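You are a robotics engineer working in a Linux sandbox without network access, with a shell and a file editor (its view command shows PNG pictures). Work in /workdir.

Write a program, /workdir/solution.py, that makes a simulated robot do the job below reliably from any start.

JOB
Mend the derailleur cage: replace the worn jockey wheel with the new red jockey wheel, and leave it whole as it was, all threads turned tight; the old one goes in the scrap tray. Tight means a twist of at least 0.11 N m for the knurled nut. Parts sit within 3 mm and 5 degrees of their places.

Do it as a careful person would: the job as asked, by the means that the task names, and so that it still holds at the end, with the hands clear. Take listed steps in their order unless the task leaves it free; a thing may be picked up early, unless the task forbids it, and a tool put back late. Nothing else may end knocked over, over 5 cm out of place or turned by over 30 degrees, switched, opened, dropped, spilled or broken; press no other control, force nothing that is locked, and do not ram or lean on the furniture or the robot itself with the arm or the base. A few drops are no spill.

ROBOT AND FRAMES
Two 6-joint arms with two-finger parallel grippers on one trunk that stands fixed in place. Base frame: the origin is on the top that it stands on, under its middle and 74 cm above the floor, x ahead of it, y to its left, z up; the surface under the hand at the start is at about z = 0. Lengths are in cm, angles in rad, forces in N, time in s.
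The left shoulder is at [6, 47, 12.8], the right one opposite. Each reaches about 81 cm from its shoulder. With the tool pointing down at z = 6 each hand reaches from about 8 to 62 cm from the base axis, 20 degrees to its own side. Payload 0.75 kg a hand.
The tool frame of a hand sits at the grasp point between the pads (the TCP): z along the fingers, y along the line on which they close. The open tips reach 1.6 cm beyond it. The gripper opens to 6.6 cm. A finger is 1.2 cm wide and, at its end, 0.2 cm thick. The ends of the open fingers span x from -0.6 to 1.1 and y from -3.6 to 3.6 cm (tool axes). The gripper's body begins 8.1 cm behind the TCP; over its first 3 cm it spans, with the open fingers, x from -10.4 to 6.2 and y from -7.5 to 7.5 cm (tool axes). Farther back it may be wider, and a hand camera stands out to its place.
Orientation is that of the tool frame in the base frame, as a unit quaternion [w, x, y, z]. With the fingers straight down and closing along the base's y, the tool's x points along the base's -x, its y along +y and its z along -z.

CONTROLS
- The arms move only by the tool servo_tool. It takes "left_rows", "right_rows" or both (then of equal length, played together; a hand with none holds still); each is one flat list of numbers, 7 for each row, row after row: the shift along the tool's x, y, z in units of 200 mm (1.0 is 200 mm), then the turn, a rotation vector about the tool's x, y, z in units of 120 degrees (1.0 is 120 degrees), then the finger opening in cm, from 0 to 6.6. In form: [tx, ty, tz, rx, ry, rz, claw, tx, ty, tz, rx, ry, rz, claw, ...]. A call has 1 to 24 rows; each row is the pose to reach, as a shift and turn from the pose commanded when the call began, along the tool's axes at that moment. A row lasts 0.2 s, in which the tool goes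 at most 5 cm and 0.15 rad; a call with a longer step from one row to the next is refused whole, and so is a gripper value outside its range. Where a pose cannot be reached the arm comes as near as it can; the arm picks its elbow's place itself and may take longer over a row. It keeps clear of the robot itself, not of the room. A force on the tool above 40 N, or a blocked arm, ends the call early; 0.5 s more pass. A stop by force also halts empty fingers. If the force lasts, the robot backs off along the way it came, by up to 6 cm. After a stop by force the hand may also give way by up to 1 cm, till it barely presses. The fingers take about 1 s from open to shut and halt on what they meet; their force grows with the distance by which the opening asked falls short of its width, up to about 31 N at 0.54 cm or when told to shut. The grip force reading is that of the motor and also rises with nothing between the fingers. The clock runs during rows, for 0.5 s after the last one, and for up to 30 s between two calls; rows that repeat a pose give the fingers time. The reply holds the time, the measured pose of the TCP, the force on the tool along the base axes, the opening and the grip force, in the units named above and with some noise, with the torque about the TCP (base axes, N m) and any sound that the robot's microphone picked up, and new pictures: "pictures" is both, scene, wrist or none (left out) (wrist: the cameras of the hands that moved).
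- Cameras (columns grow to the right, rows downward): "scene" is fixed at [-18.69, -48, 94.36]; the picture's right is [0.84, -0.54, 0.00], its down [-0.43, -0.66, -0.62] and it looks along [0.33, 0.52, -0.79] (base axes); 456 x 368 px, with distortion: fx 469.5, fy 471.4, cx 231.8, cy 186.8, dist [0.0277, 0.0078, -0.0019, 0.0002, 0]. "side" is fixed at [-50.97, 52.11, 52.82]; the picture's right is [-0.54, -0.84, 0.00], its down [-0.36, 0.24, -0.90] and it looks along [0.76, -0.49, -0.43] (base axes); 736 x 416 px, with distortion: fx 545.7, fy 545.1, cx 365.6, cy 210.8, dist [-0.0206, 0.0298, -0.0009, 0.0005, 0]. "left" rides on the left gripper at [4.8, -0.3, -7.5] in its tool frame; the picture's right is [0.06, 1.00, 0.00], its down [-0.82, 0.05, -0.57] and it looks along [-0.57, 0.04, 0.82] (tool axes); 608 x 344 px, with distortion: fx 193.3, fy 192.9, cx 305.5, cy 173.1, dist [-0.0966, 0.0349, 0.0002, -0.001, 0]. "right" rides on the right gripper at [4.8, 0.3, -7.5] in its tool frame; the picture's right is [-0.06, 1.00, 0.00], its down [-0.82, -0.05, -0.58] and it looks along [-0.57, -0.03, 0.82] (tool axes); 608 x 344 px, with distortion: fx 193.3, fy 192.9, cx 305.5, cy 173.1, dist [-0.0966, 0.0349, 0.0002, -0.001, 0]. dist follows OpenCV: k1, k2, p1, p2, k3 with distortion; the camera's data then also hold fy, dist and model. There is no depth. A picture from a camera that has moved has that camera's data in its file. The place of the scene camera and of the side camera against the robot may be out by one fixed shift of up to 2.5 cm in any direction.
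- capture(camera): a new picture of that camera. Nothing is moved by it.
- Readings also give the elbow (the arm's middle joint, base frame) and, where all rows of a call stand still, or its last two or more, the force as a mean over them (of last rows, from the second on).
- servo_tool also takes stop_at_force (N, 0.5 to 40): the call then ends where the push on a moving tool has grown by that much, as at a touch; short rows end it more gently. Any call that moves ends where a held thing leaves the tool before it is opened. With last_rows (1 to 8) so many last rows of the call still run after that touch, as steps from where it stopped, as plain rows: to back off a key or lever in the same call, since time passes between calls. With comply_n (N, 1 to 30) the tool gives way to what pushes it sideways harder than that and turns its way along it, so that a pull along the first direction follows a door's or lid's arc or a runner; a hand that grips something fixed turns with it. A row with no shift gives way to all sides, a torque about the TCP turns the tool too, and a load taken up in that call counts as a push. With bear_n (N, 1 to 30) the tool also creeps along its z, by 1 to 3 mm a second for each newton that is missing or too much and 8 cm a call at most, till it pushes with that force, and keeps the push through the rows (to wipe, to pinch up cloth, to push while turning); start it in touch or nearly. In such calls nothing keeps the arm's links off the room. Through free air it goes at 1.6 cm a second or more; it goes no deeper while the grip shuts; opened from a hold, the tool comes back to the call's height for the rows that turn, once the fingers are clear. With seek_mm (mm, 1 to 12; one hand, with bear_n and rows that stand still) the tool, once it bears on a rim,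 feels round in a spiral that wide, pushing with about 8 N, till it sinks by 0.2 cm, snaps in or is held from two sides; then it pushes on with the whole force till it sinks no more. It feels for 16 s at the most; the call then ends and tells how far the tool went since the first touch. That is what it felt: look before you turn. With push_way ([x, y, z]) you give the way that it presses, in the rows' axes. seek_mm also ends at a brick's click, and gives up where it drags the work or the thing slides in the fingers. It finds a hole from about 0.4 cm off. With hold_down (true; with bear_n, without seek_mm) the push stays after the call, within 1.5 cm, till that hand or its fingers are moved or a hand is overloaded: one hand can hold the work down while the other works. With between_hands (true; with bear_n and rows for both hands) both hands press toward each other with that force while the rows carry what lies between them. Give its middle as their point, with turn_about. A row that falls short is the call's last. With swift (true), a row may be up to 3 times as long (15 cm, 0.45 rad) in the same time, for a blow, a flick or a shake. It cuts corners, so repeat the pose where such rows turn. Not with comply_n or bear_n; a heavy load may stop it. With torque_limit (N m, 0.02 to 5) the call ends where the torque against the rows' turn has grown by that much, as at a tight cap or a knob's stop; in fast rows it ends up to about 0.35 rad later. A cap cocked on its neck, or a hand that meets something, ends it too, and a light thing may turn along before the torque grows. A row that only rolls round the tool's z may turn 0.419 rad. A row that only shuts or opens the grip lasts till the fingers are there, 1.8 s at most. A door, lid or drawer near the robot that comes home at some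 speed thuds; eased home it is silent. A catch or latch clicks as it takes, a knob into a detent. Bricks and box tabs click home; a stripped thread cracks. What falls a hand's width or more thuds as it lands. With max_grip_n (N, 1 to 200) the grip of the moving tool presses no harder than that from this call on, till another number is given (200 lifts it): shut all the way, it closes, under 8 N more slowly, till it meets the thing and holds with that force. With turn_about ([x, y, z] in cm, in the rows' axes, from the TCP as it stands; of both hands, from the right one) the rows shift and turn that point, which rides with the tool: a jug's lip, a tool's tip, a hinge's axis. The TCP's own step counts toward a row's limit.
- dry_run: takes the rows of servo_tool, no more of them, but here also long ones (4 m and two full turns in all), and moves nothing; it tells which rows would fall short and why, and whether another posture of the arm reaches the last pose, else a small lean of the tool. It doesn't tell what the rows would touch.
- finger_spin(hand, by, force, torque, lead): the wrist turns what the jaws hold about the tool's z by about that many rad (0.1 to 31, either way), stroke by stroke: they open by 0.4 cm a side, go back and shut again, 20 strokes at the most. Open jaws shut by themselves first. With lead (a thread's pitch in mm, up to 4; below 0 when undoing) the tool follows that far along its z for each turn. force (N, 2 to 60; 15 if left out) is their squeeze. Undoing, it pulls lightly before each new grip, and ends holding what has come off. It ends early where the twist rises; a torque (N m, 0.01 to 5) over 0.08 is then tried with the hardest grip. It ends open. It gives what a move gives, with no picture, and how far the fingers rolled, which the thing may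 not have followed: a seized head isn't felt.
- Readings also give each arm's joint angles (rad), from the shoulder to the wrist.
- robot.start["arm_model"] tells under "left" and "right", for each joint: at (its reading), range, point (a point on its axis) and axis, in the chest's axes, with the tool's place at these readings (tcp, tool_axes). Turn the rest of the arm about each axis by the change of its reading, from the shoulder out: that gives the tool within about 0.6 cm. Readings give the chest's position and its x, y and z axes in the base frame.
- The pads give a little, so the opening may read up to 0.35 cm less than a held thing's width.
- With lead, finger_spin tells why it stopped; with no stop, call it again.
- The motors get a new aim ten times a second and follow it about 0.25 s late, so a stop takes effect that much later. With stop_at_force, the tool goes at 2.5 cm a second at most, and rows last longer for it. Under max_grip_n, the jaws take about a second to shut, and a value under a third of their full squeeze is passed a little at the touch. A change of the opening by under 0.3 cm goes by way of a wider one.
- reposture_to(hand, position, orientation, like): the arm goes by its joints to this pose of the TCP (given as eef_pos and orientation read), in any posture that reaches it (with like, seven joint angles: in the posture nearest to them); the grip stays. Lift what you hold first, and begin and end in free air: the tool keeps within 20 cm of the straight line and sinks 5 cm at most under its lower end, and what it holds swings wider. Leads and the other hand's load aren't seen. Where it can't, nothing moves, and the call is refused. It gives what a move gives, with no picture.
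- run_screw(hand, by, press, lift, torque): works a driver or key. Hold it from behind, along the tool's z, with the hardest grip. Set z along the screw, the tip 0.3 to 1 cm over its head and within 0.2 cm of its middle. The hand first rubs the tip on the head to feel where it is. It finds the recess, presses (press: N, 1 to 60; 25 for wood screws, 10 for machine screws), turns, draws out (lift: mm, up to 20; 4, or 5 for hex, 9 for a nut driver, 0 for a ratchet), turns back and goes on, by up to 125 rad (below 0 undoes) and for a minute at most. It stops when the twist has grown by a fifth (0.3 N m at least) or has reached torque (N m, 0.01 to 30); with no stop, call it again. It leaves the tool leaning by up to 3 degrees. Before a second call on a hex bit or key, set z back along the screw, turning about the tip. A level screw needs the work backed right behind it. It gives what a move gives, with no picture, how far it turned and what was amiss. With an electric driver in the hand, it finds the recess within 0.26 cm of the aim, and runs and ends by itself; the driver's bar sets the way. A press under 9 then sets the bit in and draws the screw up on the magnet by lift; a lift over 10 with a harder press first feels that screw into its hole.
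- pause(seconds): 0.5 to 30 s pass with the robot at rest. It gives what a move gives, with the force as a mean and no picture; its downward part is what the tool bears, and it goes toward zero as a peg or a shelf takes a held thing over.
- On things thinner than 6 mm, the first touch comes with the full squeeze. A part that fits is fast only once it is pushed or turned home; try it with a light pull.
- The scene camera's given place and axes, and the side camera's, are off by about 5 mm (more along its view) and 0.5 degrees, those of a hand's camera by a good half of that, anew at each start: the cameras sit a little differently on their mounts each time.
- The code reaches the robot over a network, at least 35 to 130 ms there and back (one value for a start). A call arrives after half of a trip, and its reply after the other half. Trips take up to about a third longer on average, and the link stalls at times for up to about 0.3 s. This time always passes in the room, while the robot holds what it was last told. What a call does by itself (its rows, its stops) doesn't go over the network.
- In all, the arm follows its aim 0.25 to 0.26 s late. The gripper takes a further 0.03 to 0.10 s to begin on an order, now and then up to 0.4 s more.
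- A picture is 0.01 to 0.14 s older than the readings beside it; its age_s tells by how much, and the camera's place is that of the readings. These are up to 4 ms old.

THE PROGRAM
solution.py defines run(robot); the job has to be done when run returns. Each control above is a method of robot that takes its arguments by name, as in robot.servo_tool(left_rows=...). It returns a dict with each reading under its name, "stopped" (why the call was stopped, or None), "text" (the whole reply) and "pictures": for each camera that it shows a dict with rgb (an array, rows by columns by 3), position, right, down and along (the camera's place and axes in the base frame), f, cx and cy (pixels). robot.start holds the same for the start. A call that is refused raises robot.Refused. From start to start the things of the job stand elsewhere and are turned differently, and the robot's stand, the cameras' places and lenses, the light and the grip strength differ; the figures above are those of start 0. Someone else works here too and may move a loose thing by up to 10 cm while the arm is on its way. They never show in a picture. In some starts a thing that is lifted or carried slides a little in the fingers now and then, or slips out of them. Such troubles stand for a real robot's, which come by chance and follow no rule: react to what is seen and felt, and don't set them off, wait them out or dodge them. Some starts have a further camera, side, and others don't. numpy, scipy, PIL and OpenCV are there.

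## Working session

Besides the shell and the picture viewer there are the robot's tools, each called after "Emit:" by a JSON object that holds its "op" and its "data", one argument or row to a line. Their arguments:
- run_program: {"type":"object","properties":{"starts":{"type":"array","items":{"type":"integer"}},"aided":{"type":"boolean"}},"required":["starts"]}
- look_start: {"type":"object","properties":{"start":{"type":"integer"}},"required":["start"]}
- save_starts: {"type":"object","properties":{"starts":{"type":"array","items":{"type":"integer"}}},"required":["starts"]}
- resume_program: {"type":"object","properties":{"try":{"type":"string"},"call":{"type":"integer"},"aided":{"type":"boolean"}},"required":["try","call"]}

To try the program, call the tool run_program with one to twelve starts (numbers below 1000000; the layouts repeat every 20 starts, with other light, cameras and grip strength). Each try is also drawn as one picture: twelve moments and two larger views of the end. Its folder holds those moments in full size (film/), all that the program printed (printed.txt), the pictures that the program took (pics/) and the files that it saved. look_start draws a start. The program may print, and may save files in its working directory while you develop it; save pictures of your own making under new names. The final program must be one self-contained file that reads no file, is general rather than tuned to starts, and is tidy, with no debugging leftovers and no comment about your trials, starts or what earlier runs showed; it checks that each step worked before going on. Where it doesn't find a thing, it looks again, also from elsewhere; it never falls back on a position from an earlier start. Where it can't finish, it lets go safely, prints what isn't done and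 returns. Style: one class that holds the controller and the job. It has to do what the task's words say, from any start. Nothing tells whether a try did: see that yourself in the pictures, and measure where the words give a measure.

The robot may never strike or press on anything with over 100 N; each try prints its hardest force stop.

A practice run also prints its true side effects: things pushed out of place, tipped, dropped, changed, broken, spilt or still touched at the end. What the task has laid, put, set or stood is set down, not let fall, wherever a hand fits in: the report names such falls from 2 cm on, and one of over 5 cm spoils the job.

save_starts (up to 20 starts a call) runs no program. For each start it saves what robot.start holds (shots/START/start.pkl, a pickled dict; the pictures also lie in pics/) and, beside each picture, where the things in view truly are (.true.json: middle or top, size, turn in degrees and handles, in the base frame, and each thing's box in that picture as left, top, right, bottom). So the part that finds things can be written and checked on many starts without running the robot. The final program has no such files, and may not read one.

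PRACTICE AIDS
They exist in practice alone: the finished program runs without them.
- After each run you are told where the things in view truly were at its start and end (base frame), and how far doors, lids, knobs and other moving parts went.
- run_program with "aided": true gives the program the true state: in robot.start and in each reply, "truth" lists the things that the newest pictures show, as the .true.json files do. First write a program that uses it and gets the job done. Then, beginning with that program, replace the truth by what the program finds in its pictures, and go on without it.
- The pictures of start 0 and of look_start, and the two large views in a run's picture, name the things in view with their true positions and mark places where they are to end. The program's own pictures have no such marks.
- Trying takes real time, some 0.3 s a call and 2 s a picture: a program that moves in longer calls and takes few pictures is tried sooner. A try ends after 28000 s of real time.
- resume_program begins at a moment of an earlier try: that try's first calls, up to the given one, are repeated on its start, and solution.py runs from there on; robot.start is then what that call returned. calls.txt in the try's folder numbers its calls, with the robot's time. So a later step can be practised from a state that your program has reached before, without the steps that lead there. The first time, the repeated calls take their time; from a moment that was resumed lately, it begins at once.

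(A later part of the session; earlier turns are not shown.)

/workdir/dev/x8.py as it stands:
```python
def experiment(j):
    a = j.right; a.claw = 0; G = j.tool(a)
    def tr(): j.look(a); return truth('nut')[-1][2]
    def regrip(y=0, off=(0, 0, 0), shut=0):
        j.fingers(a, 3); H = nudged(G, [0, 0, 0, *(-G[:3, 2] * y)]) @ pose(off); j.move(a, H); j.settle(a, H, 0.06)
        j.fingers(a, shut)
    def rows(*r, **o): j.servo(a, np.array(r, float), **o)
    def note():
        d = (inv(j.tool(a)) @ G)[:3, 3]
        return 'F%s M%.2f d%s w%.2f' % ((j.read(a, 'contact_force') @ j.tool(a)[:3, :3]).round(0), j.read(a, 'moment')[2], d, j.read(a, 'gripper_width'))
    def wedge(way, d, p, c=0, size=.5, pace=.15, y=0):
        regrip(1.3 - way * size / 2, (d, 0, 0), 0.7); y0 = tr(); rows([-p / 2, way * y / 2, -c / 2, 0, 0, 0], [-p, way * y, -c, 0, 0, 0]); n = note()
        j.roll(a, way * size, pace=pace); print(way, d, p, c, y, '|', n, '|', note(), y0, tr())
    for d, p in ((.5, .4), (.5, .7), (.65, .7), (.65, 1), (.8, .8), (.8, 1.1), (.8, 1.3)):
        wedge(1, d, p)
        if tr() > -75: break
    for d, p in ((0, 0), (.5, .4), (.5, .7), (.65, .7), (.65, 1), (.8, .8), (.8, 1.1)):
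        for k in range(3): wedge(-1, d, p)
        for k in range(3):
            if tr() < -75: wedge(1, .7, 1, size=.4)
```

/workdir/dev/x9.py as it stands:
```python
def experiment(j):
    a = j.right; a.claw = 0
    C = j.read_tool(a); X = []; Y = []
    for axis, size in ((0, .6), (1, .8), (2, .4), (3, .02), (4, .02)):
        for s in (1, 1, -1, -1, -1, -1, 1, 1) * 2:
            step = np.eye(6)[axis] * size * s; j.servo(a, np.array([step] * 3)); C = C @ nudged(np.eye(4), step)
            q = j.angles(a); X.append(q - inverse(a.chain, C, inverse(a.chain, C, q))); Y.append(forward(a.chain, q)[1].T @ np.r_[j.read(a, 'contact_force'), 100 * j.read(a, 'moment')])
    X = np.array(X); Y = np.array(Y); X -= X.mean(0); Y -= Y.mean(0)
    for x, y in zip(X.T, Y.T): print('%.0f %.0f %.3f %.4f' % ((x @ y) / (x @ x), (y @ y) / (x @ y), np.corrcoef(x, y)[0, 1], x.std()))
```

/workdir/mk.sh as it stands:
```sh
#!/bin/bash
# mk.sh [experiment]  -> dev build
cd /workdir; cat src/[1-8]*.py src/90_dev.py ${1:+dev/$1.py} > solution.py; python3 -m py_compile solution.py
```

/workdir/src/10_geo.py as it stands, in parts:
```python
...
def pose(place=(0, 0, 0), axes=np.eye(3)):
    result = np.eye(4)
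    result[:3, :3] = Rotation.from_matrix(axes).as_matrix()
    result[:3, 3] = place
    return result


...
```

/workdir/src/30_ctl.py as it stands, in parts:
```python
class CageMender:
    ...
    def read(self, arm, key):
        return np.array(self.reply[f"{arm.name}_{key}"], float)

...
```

Emit:
{"op": "resume_program", "data": {
  "try": "013_start3",
  "call": 49,
  "aided": true
}}

```text
start 3: the program ran to its end; ended at 552 s after 542 calls; force stops 0; side effects: cage nut is still touched; picture: runs/021_start3/film.png
truly, at the start (base frame, cm): red jockey wheel middle [12.0, 4.2, 5.4], turned -90.0 degrees; bearing seal middle [12.0, 4.2, 6.0], turned -90.0 degrees; red jockey wheel middle [11.3, -20.3, 2.2], turned -113.0 degrees; bearing seal middle [12.0, -4.2, 6.0], turned -90.0 degrees; dust cover middle [12.0, -4.2, 6.4], turned -90.0 degrees; cage plate middle [12.0, 0.0, 7.3], turned -90.0 degrees; knurled nut middle [12.0, 4.2, 7.7], turned -90.0 degrees; knurled nut middle [12.0, -4.2, 7.7], turned -90.0 degrees; worn jockey wheel middle [12.0, -4.2, 5.4], turned -90.0 degrees; scrap tray top [12.0, 28.0, 0.4], turned -90.0 degrees; leaflet middle [42.4, -11.7, 13.3], turned -106.0 degrees; wheel rest middle [11.3, -20.3, 0.9], turned -113.0 degrees; scrap tray middle [12.0, 28.0, 1.5], turned -90.0 degrees; oil can middle [49.8, 43.1, 9.3], turned -104.0 degrees
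truly, at the end (base frame, cm): red jockey wheel middle [12.0, 4.2, 5.4], turned -90.0 degrees; bearing seal middle [12.0, 4.2, 6.0], turned -90.0 degrees; red jockey wheel middle [11.3, -20.3, 2.2], turned -113.0 degrees; bearing seal middle [12.0, -4.2, 6.0], turned -90.0 degrees; dust cover middle [12.0, -4.2, 6.4], turned -90.0 degrees; cage plate middle [12.0, 0.1, 7.3], turned -90.0 degrees; knurled nut middle [12.0, 4.2, 7.7], turned -90.0 degrees; knurled nut middle [12.0, -4.2, 7.7], turned -78.0 degrees; worn jockey wheel middle [12.0, -4.2, 5.4], turned -90.0 degrees; scrap tray top [12.0, 28.0, 0.4], turned -90.0 degrees; wheel rest middle [11.3, -20.3, 0.9], turned -113.0 degrees; scrap tray middle [12.0, 28.0, 1.5], turned -90.0 degrees; leaflet middle [42.4, -11.7, 13.3], turned -106.0 degrees; oil can middle [49.8, 43.1, 9.3], turned -104.0 degrees
1.67 | F[12. -4. -1.] M0.27 d[-0.7   0.1   0.03] w1.50 -77.0 -90.0
-1 0.65 0.7 0 0 | F[12. -0. -6.] M-0.04 d[-0.75  0.09  0.05] w1.58 | F[16. -7. -7.] M0.07 d[-1.02  0.13 -0.01] w1.10 -90.0 -90.0
1 0.7 1 0 0 | F[20. -7. -6.] M-0.07 d[-0.69  0.07 -0.01] w1.56 | F[26.  1. -7.] M-0.18 d[-0.86  0.11 -0.01] w1.35 -90.0 -80.0
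1 0.7 1 0 0 | F[17. -6. -5.] M-0.13 d[-0.69  0.09 -0.05] w1.56 | F[23. -1. -6.] M-0.06 d[-0.7   0.1  -0.02] w1.56 -81.0 -59.0
-1 0.65 1 0 0 | F[12. -1.  0.] M-0.01 d[-0.74  0.12  0.02] w1.54 | F[11. -5.  1.] M0.25 d[-0.74  0.12 -0.  ] w1.54 -61.0 -87.0
-1 0.65 1 0 0 | F[14. -0. -0.] M0.00 d[-0.54  0.11  0.09] w1.69 | F[ 8. -3. -4.] M0.20 d[-0.35  0.09  0.06] w1.75 -87.0 -90.0
-1 0.65 1 0 0 | F[14.  2.  1.] M0.01 d[-0.75  0.11  0.04] w1.56 | F[18. -6. -1.] M0.13 d[-1.05  0.11  0.02] w1.01 -90.0 -90.0
1 0.7 1 0 0 | F[11. -3.  1.] M-0.09 d[-0.73  0.09  0.08] w1.50 | F[18.  0.  1.] M-0.19 d[-0.94  0.11  0.08] w1.31 -90.0 -81.0
1 0.7 1 0 0 | F[15. -5.  1.] M-0.07 d[-0.59  0.08  0.06] w1.61 | F[17.  1.  0.] M-0.12 d[-0.71  0.1   0.09] w1.54 -81.0 -64.0
-1 0.8 0.8 0 0 | F[17.  0. -5.] M0.06 d[-0.79  0.12  0.06] w1.48 | F[15. -5. -6.] M0.19 d[-0.8   0.1   0.06] w1.43 -64.0 -88.0
-1 0.8 0.8 0 0 | F[ 9.  1. -3.] M0.00 d[-0.84  0.09 -0.09] w1.48 | F[14. -6. -6.] M0.11 d[-1.12  0.13 -0.09] w1.01 -88.0 -90.0
-1 0.8 0.8 0 0 | F[14.  0. -7.] M-0.05 d[-0.78  0.11  0.03] w1.56 | F[19. -7. -8.] M0.04 d[-1.03  0.11  0.  ] w1.06 -90.0 -90.0
1 0.7 1 0 0 | F[12. -4. -1.] M-0.08 d[-0.71  0.09  0.04] w1.52 | F[17. -1. -5.] M-0.27 d[-0.92  0.1   0.07] w1.33 -90.0 -80.0
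1 0.7 1 0 0 | F[13. -5. -5.] M-0.13 d[-0.7   0.1  -0.04] w1.52 | F[15. -1. -7.] M-0.09 d[-0.76  0.11 -0.03] w1.50 -80.0 -58.0
-1 0.8 1.1 0 0 | F[18.  2. -9.] M-0.02 d[-0.78  0.1  -0.08] w1.52 | F[17. -7. -8.] M0.22 d[-0.74  0.09 -0.08] w1.50 -58.0 -84.0
-1 0.8 1.1 0 0 | F[12.  1.  0.] M0.02 d[-0.91  0.13 -0.12] w1.43 | F[ 2. -2. -5.] M-0.03 d[-1.14  0.14 -0.13] w0.91 -84.0 -84.0
-1 0.8 1.1 0 0 | F[16.  1.  1.] M-0.07 d[-0.82  0.11 -0.01] w1.48 | F[19. -7.  2.] M0.08 d[-1.04  0.12 -0.03] w1.06 -84.0 -90.0
1 0.7 1 0 0 | F[14. -5.  1.] M-0.05 d[-0.86  0.11 -0.08] w1.41 | F[-0. -1. -4.] M-0.03 d[-1.14  0.15 -0.09] w1.01 -90.0 -89.0
1 0.7 1 0 0 | F[20. -7. -6.] M-0.06 d[-0.69  0.09  0.03] w1.54 | F[24.  0. -6.] M-0.21 d[-0.89  0.09  0.05] w1.35 -89.0 -81.0
1 0.7 1 0 0 | F[11. -4.  1.] M-0.08 d[-0.67  0.12  0.01] w1.60 | F[14. -2.  1.] M-0.21 d[-0.95  0.09  0.01] w1.31 -82.0 -78.0
calls 543 pics 106 cpu 7
```

```bash
cd /workdir && head -24 runs/021_start3/printed.txt
```

```text
1 0.5 0.4 0 0 | F[ 6. -3.  2.] M-0.02 d[-0.44  0.09  0.06] w1.73 | F[11. -0.  1.] M-0.24 d[-0.82  0.11  0.08] w1.48 -90.0 -86.0
1 0.5 0.7 0 0 | F[13. -5. -7.] M-0.13 d[-0.58  0.09  0.  ] w1.63 | F[15. -1. -9.] M-0.18 d[-0.91  0.11 -0.01] w1.37 -86.0 -78.0
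1 0.65 0.7 0 0 | F[13. -4. -4.] M-0.08 d[-0.58  0.11 -0.02] w1.65 | F[12. -1. -4.] M-0.02 d[-0.64  0.11 -0.01] w1.65 -78.0 -50.0
-1 0 0 0 0 | F[ 3. -1. -1.] M0.02 d[ 0.07  0.09 -0.03] w1.79 | F[ 2. -2. -1.] M0.11 d[ 0.16  0.06 -0.04] w1.79 -50.0 -73.0
-1 0 0 0 0 | F[-3. -0.  0.] M0.00 d[-0.04  0.08  0.02] w1.81 | F[ 0. -1. -1.] M0.17 d[-0.08  0.08  0.03] w1.79 -73.0 -76.0
-1 0 0 0 0 | F[ 4.  0. -1.] M-0.09 d[0.04 0.09 0.03] w1.81 | F[ 2. -0.  0.] M0.12 d[0.1  0.08 0.03] w1.79 -76.0 -76.0
1 0.7 1 0 0 | F[17. -5. -5.] M-0.08 d[-0.72  0.09 -0.01] w1.56 | F[16.  1. -4.] M-0.07 d[-0.73  0.09 -0.02] w1.56 -76.0 -54.0
-1 0.5 0.4 0 0 | F[ 2. -1.  0.] M0.00 d[-0.52  0.12 -0.  ] w1.69 | F[ 2. -1.  0.] M0.16 d[-0.58  0.13  0.  ] w1.65 -57.0 -79.0
-1 0.5 0.4 0 0 | F[ 5. -1. -0.] M0.01 d[-0.54  0.12 -0.04] w1.69 | F[ 8. -4. -4.] M0.25 d[-0.72  0.12 -0.04] w1.56 -79.0 -90.0
-1 0.5 0.4 0 0 | F[3. 0. 1.] M0.06 d[-0.5   0.11  0.01] w1.73 | F[10. -4. -4.] M0.15 d[-0.86  0.12 -0.02] w1.39 -90.0 -90.0
1 0.7 1 0 0 | F[18. -7. -4.] M-0.04 d[-0.73  0.06  0.07] w1.50 | F[25. -0. -7.] M-0.19 d[-0.91  0.06  0.09] w1.31 -90.0 -81.0
1 0.7 1 0 0 | F[11. -3.  1.] M-0.06 d[-0.76  0.12  0.06] w1.50 | F[16. -1. -1.] M-0.18 d[-0.96  0.11  0.1 ] w1.23 -82.0 -76.0
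1 0.7 1 0 0 | F[16. -5. -2.] M-0.10 d[-0.67  0.08  0.02] w1.58 | F[19.  0. -3.] M-0.10 d[-0.7   0.12  0.05] w1.58 -76.0 -53.0
-1 0.5 0.7 0 0 | F[ 7. -1.  0.] M0.06 d[-0.51  0.12  0.09] w1.71 | F[ 6. -3.  1.] M0.17 d[-0.54  0.09  0.08] w1.69 -54.0 -77.0
-1 0.5 0.7 0 0 | F[16.  1. -4.] M-0.05 d[-0.5   0.09  0.02] w1.69 | F[12. -3. -2.] M0.22 d[-0.44  0.08 -0.01] w1.71 -77.0 -90.0
-1 0.5 0.7 0 0 | F[ 8.  0. -2.] M0.01 d[-0.51  0.11 -0.07] w1.71 | F[14. -5. -4.] M0.19 d[-0.83  0.11 -0.1 ] w1.41 -90.0 -90.0
1 0.7 1 0 0 | F[14. -5.  0.] M-0.07 d[-0.73  0.1   0.02] w1.54 | F[16.  1. -5.] M-0.23 d[-0.92  0.11  0.05] w1.35 -90.0 -81.0
1 0.7 1 0 0 | F[10. -3.  1.] M-0.04 d[-0.81  0.1   0.13] w1.44 | F[17. -1. -1.] M-0.15 d[-1.09  0.11  0.14] w1.01 -81.0 -79.0
1 0.7 1 0 0 | F[17. -6. -1.] M0.00 d[-0.62  0.08  0.08] w1.60 | F[15. -0. -1.] M-0.06 d[-0.65  0.1   0.12] w1.60 -79.0 -57.0
-1 0.65 0.7 0 0 | F[ 8. -1.  1.] M-0.03 d[-0.57  0.09  0.1 ] w1.69 | F[ 7. -2.  1.] M0.12 d[-0.64  0.09  0.09] w1.61 -58.0 -77.0
-1 0.65 0.7 0 0 | F[10.  1.  1.] M-0.02 d[-0.58  0.1   0.04] w1.67 | F[12. -4. -1.] M0.27 d[-0.7   0.1   0.03] w1.50 -77.0 -90.0
-1 0.65 0.7 0 0 | F[12. -0. -6.] M-0.04 d[-0.75  0.09  0.05] w1.58 | F[16. -7. -7.] M0.07 d[-1.02  0.13 -0.01] w1.10 -90.0 -90.0
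1 0.7 1 0 0 | F[20. -7. -6.] M-0.07 d[-0.69  0.07 -0.01] w1.56 | F[26.  1. -7.] M-0.18 d[-0.86  0.11 -0.01] w1.35 -90.0 -80.0
1 0.7 1 0 0 | F[17. -6. -5.] M-0.13 d[-0.69  0.09 -0.05] w1.56 | F[23. -1. -6.] M-0.06 d[-0.7   0.1  -0.02] w1.56 -81.0 -59.0
```

```bash
cd /workdir && python3 - <<'E'
s=open('dev/x8.py').read()
s=s[:s.index("    for d, p in ((.5, .4)")]
s+='''    if j.read(a, 'gripper_force') > 28:
        for d, p in ((.5, .6), (.65, 1), (.7, 1.3), (.75, 1.5)):
            for k in range(2): wedge(-1, d, p, y=-.4, pace=.3); print([l for l in j.reply['text'].split('\\n') if not l.startswith(('left', 'right', 'chest', 't:'))])
        for k in range(2): wedge(1, .5, .6, y=-.4)
        for k in range(3): wedge(-1, .5, .6, y=-.4)
    else:
        G = G @ pose([0, 0.1, 0])
        for d, p, c, y in ((.5, .6, 0, 0), (.5, .6, .2, -.5), (.5, .7, .25, -1), (.4, .5, .2, -.5), (.6, .9, .3, -.7)):
            for k in range(2): wedge(1, d, p, c, y=y)
            for k in range(3): wedge(-1, d, p, c, y=y)
'''
open('dev/x9.py','w').write(s)
E
./mk.sh x9
```

```text
(no output)
```

Emit:
{"op": "resume_program", "data": {
  "try": "013_start2",
  "call": 51,
  "aided": true
}}

```text
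start 2: the program ran to its end; ended at 224 s after 164 calls; force stops 1, the hardest at 40 N; side effects: cage nut is still touched; picture: runs/022_start2/film.png
truly, at the start (base frame, cm): red jockey wheel middle [12.0, 4.2, 5.4], turned -90.0 degrees; bearing seal middle [12.0, 4.2, 6.0], turned -90.0 degrees; red jockey wheel middle [16.7, -26.3, 2.2], turned -97.0 degrees; bearing seal middle [12.0, -4.2, 6.0], turned -90.0 degrees; cage plate middle [12.0, 0.0, 7.3], turned -90.0 degrees; knurled nut middle [12.0, 4.2, 7.7], turned -90.0 degrees; knurled nut middle [12.0, -4.2, 7.7], turned -90.0 degrees; worn jockey wheel middle [12.0, -4.2, 5.4], turned -90.0 degrees; scrap tray top [12.0, 28.0, 0.4], turned -90.0 degrees; leaflet middle [41.5, -12.0, 13.3], turned -78.0 degrees; oil can middle [49.8, 43.1, 9.3], turned -104.0 degrees; wheel rest middle [16.7, -26.3, 0.9], turned -97.0 degrees; scrap tray middle [12.0, 28.0, 1.5], turned -90.0 degrees
truly, at the end (base frame, cm): red jockey wheel middle [12.0, 4.2, 5.4], turned -90.0 degrees; bearing seal middle [12.0, 4.2, 6.0], turned -90.0 degrees; red jockey wheel middle [16.7, -26.3, 2.2], turned -97.0 degrees; bearing seal middle [12.0, -4.2, 6.0], turned -90.0 degrees; cage plate middle [12.0, -0.1, 7.3], turned -89.0 degrees; knurled nut middle [12.0, 4.2, 7.7], turned -90.0 degrees; knurled nut middle [12.0, -4.2, 7.7], turned -90.0 degrees; worn jockey wheel middle [12.0, -4.2, 5.4], turned -90.0 degrees; scrap tray top [12.0, 28.0, 0.4], turned -90.0 degrees; scrap tray middle [12.0, 28.0, 1.5], turned -90.0 degrees; wheel rest middle [16.7, -26.3, 0.9], turned -97.0 degrees; leaflet middle [41.5, -12.0, 13.3], turned -78.0 degrees; oil can middle [49.8, 43.1, 9.3], turned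 -104.0 degrees
-1 0.5 0.6 0 -0.4 | F[6. 1. 2.] M-0.01 d[-0.51 -0.16 -0.04] w1.70 | F[12. -3.  1.] M0.12 d[-0.93 -0.16 -0.03] w1.38 -90.0 -90.0
[]
-1 0.5 0.6 0 -0.4 | F[ 4. -2.  1.] M0.08 d[-0.46 -0.16 -0.01] w1.73 | F[ 9. -4.  0.] M0.13 d[-0.89 -0.2  -0.02] w1.43 -90.0 -90.0
[]
-1 0.65 1 0 -0.4 | F[15.  2.  1.] M0.06 d[-0.62 -0.16 -0.  ] w1.61 | F[21. -6. -3.] M0.34 d[-1.01 -0.17 -0.01] w1.22 -90.0 -90.0
[]
-1 0.65 1 0 -0.4 | F[14.  3.  0.] M0.19 d[-0.67 -0.17 -0.08] w1.59 | F[19. -5. -1.] M0.31 d[-1.06 -0.17 -0.1 ] w1.20 -90.0 -90.0
[]
-1 0.7 1.3 0 -0.4 | F[24.  3. -6.] M0.13 d[-0.75 -0.17  0.04] w1.54 | F[25. -9. -8.] M0.15 d[-1.04 -0.19  0.02] w1.15 -90.0 -90.0
[]
-1 0.7 1.3 0 -0.4 | F[ 0.  1. -3.] M0.04 d[-1.23 -0.24  0.03] w0.74 | F[ 5.  1. -3.] M0.08 d[-1.39  0.15 -0.  ] w0.74 -85.0 -85.0
['stops so far: 1, the hardest at 40 N']
-1 0.75 1.5 0 -0.4 | F[21.  3. -1.] M0.12 d[-0.65 -0.16  0.01] w1.59 | F[21. -7. -4.] M0.30 d[-0.98 -0.2  -0.01] w1.24 -85.0 -90.0
['stops so far: 1, the hardest at 40 N']
-1 0.75 1.5 0 -0.4 | F[25.  4. -2.] M0.16 d[-0.72 -0.19 -0.01] w1.56 | F[29. -9. -3.] M0.40 d[-1.03 -0.18 -0.01] w1.20 -90.0 -90.0
['stops so far: 1, the hardest at 40 N']
1 0.5 0.6 0 -0.4 | F[33. -1. -5.] M-0.26 d[-1.05 -0.21 -0.  ] w1.17 | F[30. 11. -4.] M0.03 d[-1.   -0.18  0.02] w1.13 -90.0 -62.0
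1 0.5 0.6 0 -0.4 | F[ 4. -0.  1.] M-0.01 d[-0.57 -0.13 -0.03] w1.70 | F[3. 1. 0.] M-0.08 d[-0.51 -0.16 -0.03] w1.70 -75.0 -47.0
-1 0.5 0.6 0 -0.4 | F[12.  3. -4.] M0.03 d[-0.43 -0.14  0.02] w1.73 | F[12. -2. -3.] M0.12 d[-0.48 -0.14  0.03] w1.73 -47.0 -74.0
-1 0.5 0.6 0 -0.4 | F[ 7.  2. -1.] M0.05 d[-0.48 -0.14  0.04] w1.70 | F[10. -2. -5.] M0.26 d[-0.65 -0.15  0.02] w1.61 -74.0 -90.0
-1 0.5 0.6 0 -0.4 | F[3. 1. 1.] M0.20 d[-0.49 -0.16 -0.02] w1.70 | F[10. -1. -1.] M0.21 d[-0.94 -0.19 -0.01] w1.36 -90.0 -90.0
calls 165 pics 28 cpu 2
```

Emit:
{"op": "resume_program", "data": {
  "try": "013_start3",
  "call": 49,
  "aided": true
}}

```text
start 3: the program ran to its end; ended at 386 s after 345 calls; force stops 0; side effects: cage nut is still touched; picture: runs/023_start3/film.png
truly, at the start (base frame, cm): red jockey wheel middle [12.0, 4.2, 5.4], turned -90.0 degrees; bearing seal middle [12.0, 4.2, 6.0], turned -90.0 degrees; red jockey wheel middle [11.3, -20.3, 2.2], turned -113.0 degrees; bearing seal middle [12.0, -4.2, 6.0], turned -90.0 degrees; dust cover middle [12.0, -4.2, 6.4], turned -90.0 degrees; cage plate middle [12.0, 0.0, 7.3], turned -90.0 degrees; knurled nut middle [12.0, 4.2, 7.7], turned -90.0 degrees; knurled nut middle [12.0, -4.2, 7.7], turned -90.0 degrees; worn jockey wheel middle [12.0, -4.2, 5.4], turned -90.0 degrees; scrap tray top [12.0, 28.0, 0.4], turned -90.0 degrees; leaflet middle [42.4, -11.7, 13.3], turned -106.0 degrees; wheel rest middle [11.3, -20.3, 0.9], turned -113.0 degrees; scrap tray middle [12.0, 28.0, 1.5], turned -90.0 degrees; oil can middle [49.8, 43.1, 9.3], turned -104.0 degrees
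truly, at the end (base frame, cm): red jockey wheel middle [12.0, 4.2, 5.4], turned -90.0 degrees; bearing seal middle [12.0, 4.2, 6.0], turned -90.0 degrees; red jockey wheel middle [11.3, -20.3, 2.2], turned -113.0 degrees; bearing seal middle [12.0, -4.2, 6.0], turned -90.0 degrees; dust cover middle [12.0, -4.2, 6.4], turned -90.0 degrees; cage plate middle [12.0, 0.0, 7.3], turned -90.0 degrees; knurled nut middle [12.0, 4.2, 7.7], turned -90.0 degrees; knurled nut middle [12.0, -4.2, 7.7], turned -90.0 degrees; worn jockey wheel middle [12.0, -4.2, 5.4], turned -90.0 degrees; scrap tray top [12.0, 28.0, 0.4], turned -90.0 degrees; wheel rest middle [11.3, -20.3, 0.9], turned -113.0 degrees; scrap tray middle [12.0, 28.0, 1.5], turned -90.0 degrees; leaflet middle [42.4, -11.7, 13.3], turned -106.0 degrees; oil can middle [49.8, 43.1, 9.3], turned -104.0 degrees
. -2.  2.] M-0.09 d[-0.58  0.14 -0.02] w1.69 | F[10.  2.  0.] M-0.05 d[-0.64  0.12 -0.01] w1.69 -84.0 -57.0
-1 0.5 0.6 0.2 -0.5 | F[ 3. -2.  8.] M0.02 d[-0.55  0.1  -0.02] w1.73 | F[ 3. -3.  7.] M0.21 d[-0.64  0.14  0.07] w1.65 -57.0 -78.0
-1 0.5 0.6 0.2 -0.5 | F[ 8. -1.  2.] M0.04 d[-0.59  0.07 -0.  ] w1.73 | F[ 8. -5. -0.] M0.22 d[-0.64  0.13 -0.  ] w1.67 -78.0 -90.0
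-1 0.5 0.6 0.2 -0.5 | F[ 4. -1.  8.] M0.03 d[-0.65  0.1   0.18] w1.71 | F[10. -5.  1.] M0.14 d[-0.97  0.18  0.23] w1.23 -90.0 -90.0
1 0.5 0.7 0.25 -1 | F[ 6.  2. -0.] M-0.08 d[-0.55  0.16  0.09] w1.69 | F[ 8.  3. -0.] M-0.22 d[-0.89  0.11  0.08] w1.44 -90.0 -84.0
1 0.5 0.7 0.25 -1 | F[4. 1. 2.] M-0.05 d[-0.49  0.14  0.02] w1.73 | F[ 5.  1. -1.] M-0.06 d[-0.61  0.09  0.02] w1.71 -84.0 -61.0
-1 0.5 0.7 0.25 -1 | F[12. -1. -0.] M0.02 d[-0.43  0.09 -0.01] w1.81 | F[ 2. -4.  1.] M0.12 d[-0.14  0.11 -0.01] w1.79 -61.0 -73.0
-1 0.5 0.7 0.25 -1 | F[ 2. -3.  7.] M0.03 d[-0.57  0.09  0.  ] w1.75 | F[ 4. -5.  4.] M0.13 d[-0.67  0.16  0.01] w1.63 -73.0 -85.0
-1 0.5 0.7 0.25 -1 | F[10. -2.  4.] M0.05 d[-0.41  0.11  0.16] w1.77 | F[ 9. -7.  0.] M0.18 d[-0.48  0.13  0.19] w1.75 -85.0 -86.0
1 0.4 0.5 0.2 -0.5 | F[ 7. -2. -0.] M-0.13 d[-0.3   0.12 -0.01] w1.81 | F[12.  1. -1.] M-0.16 d[-0.59  0.11 -0.01] w1.69 -86.0 -86.0
1 0.4 0.5 0.2 -0.5 | F[-0.  1.  2.] M-0.05 d[-0.39  0.12 -0.  ] w1.79 | F[4. 1. 2.] M-0.17 d[-0.68  0.1  -0.  ] w1.67 -86.0 -73.0
-1 0.4 0.5 0.2 -0.5 | F[ 3. -4.  5.] M0.02 d[-0.52  0.09  0.01] w1.75 | F[ 3. -3.  6.] M0.16 d[-0.66  0.14 -0.01] w1.67 -73.0 -88.0
-1 0.4 0.5 0.2 -0.5 | F[ 4. -2.  4.] M0.02 d[-0.44  0.07 -0.07] w1.77 | F[10. -5.  1.] M0.18 d[-0.69  0.14 -0.06] w1.61 -88.0 -90.0
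-1 0.4 0.5 0.2 -0.5 | F[ 2. -2.  4.] M0.01 d[-0.43  0.11 -0.03] w1.79 | F[ 6. -4. -0.] M0.28 d[-0.78  0.15 -0.03] w1.58 -90.0 -90.0
1 0.6 0.9 0.3 -0.7 | F[5. 1. 5.] M-0.10 d[-0.59  0.15  0.  ] w1.67 | F[10.  2.  4.] M-0.26 d[-0.95  0.13  0.02] w1.44 -90.0 -82.0
1 0.6 0.9 0.3 -0.7 | F[11. -3.  1.] M-0.14 d[-0.72  0.14 -0.03] w1.61 | F[10.  2.  1.] M-0.05 d[-0.84  0.11  0.01] w1.54 -82.0 -60.0
-1 0.6 0.9 0.3 -0.7 | F[10. -2.  4.] M0.02 d[-0.58  0.07  0.11] w1.73 | F[12. -7.  1.] M0.20 d[-0.57  0.14  0.14] w1.71 -62.0 -83.0
-1 0.6 0.9 0.3 -0.7 | F[12. -3.  5.] M0.14 d[-0.69  0.09  0.12] w1.65 | F[11. -8.  3.] M0.11 d[-0.7   0.13  0.15] w1.61 -83.0 -90.0
-1 0.6 0.9 0.3 -0.7 | F[10. -3.  3.] M0.11 d[-0.58  0.1   0.06] w1.73 | F[ 8. -6.  1.] M0.11 d[-0.48  0.13  0.05] w1.73 -90.0 -90.0
calls 346 pics 52 cpu 4
```

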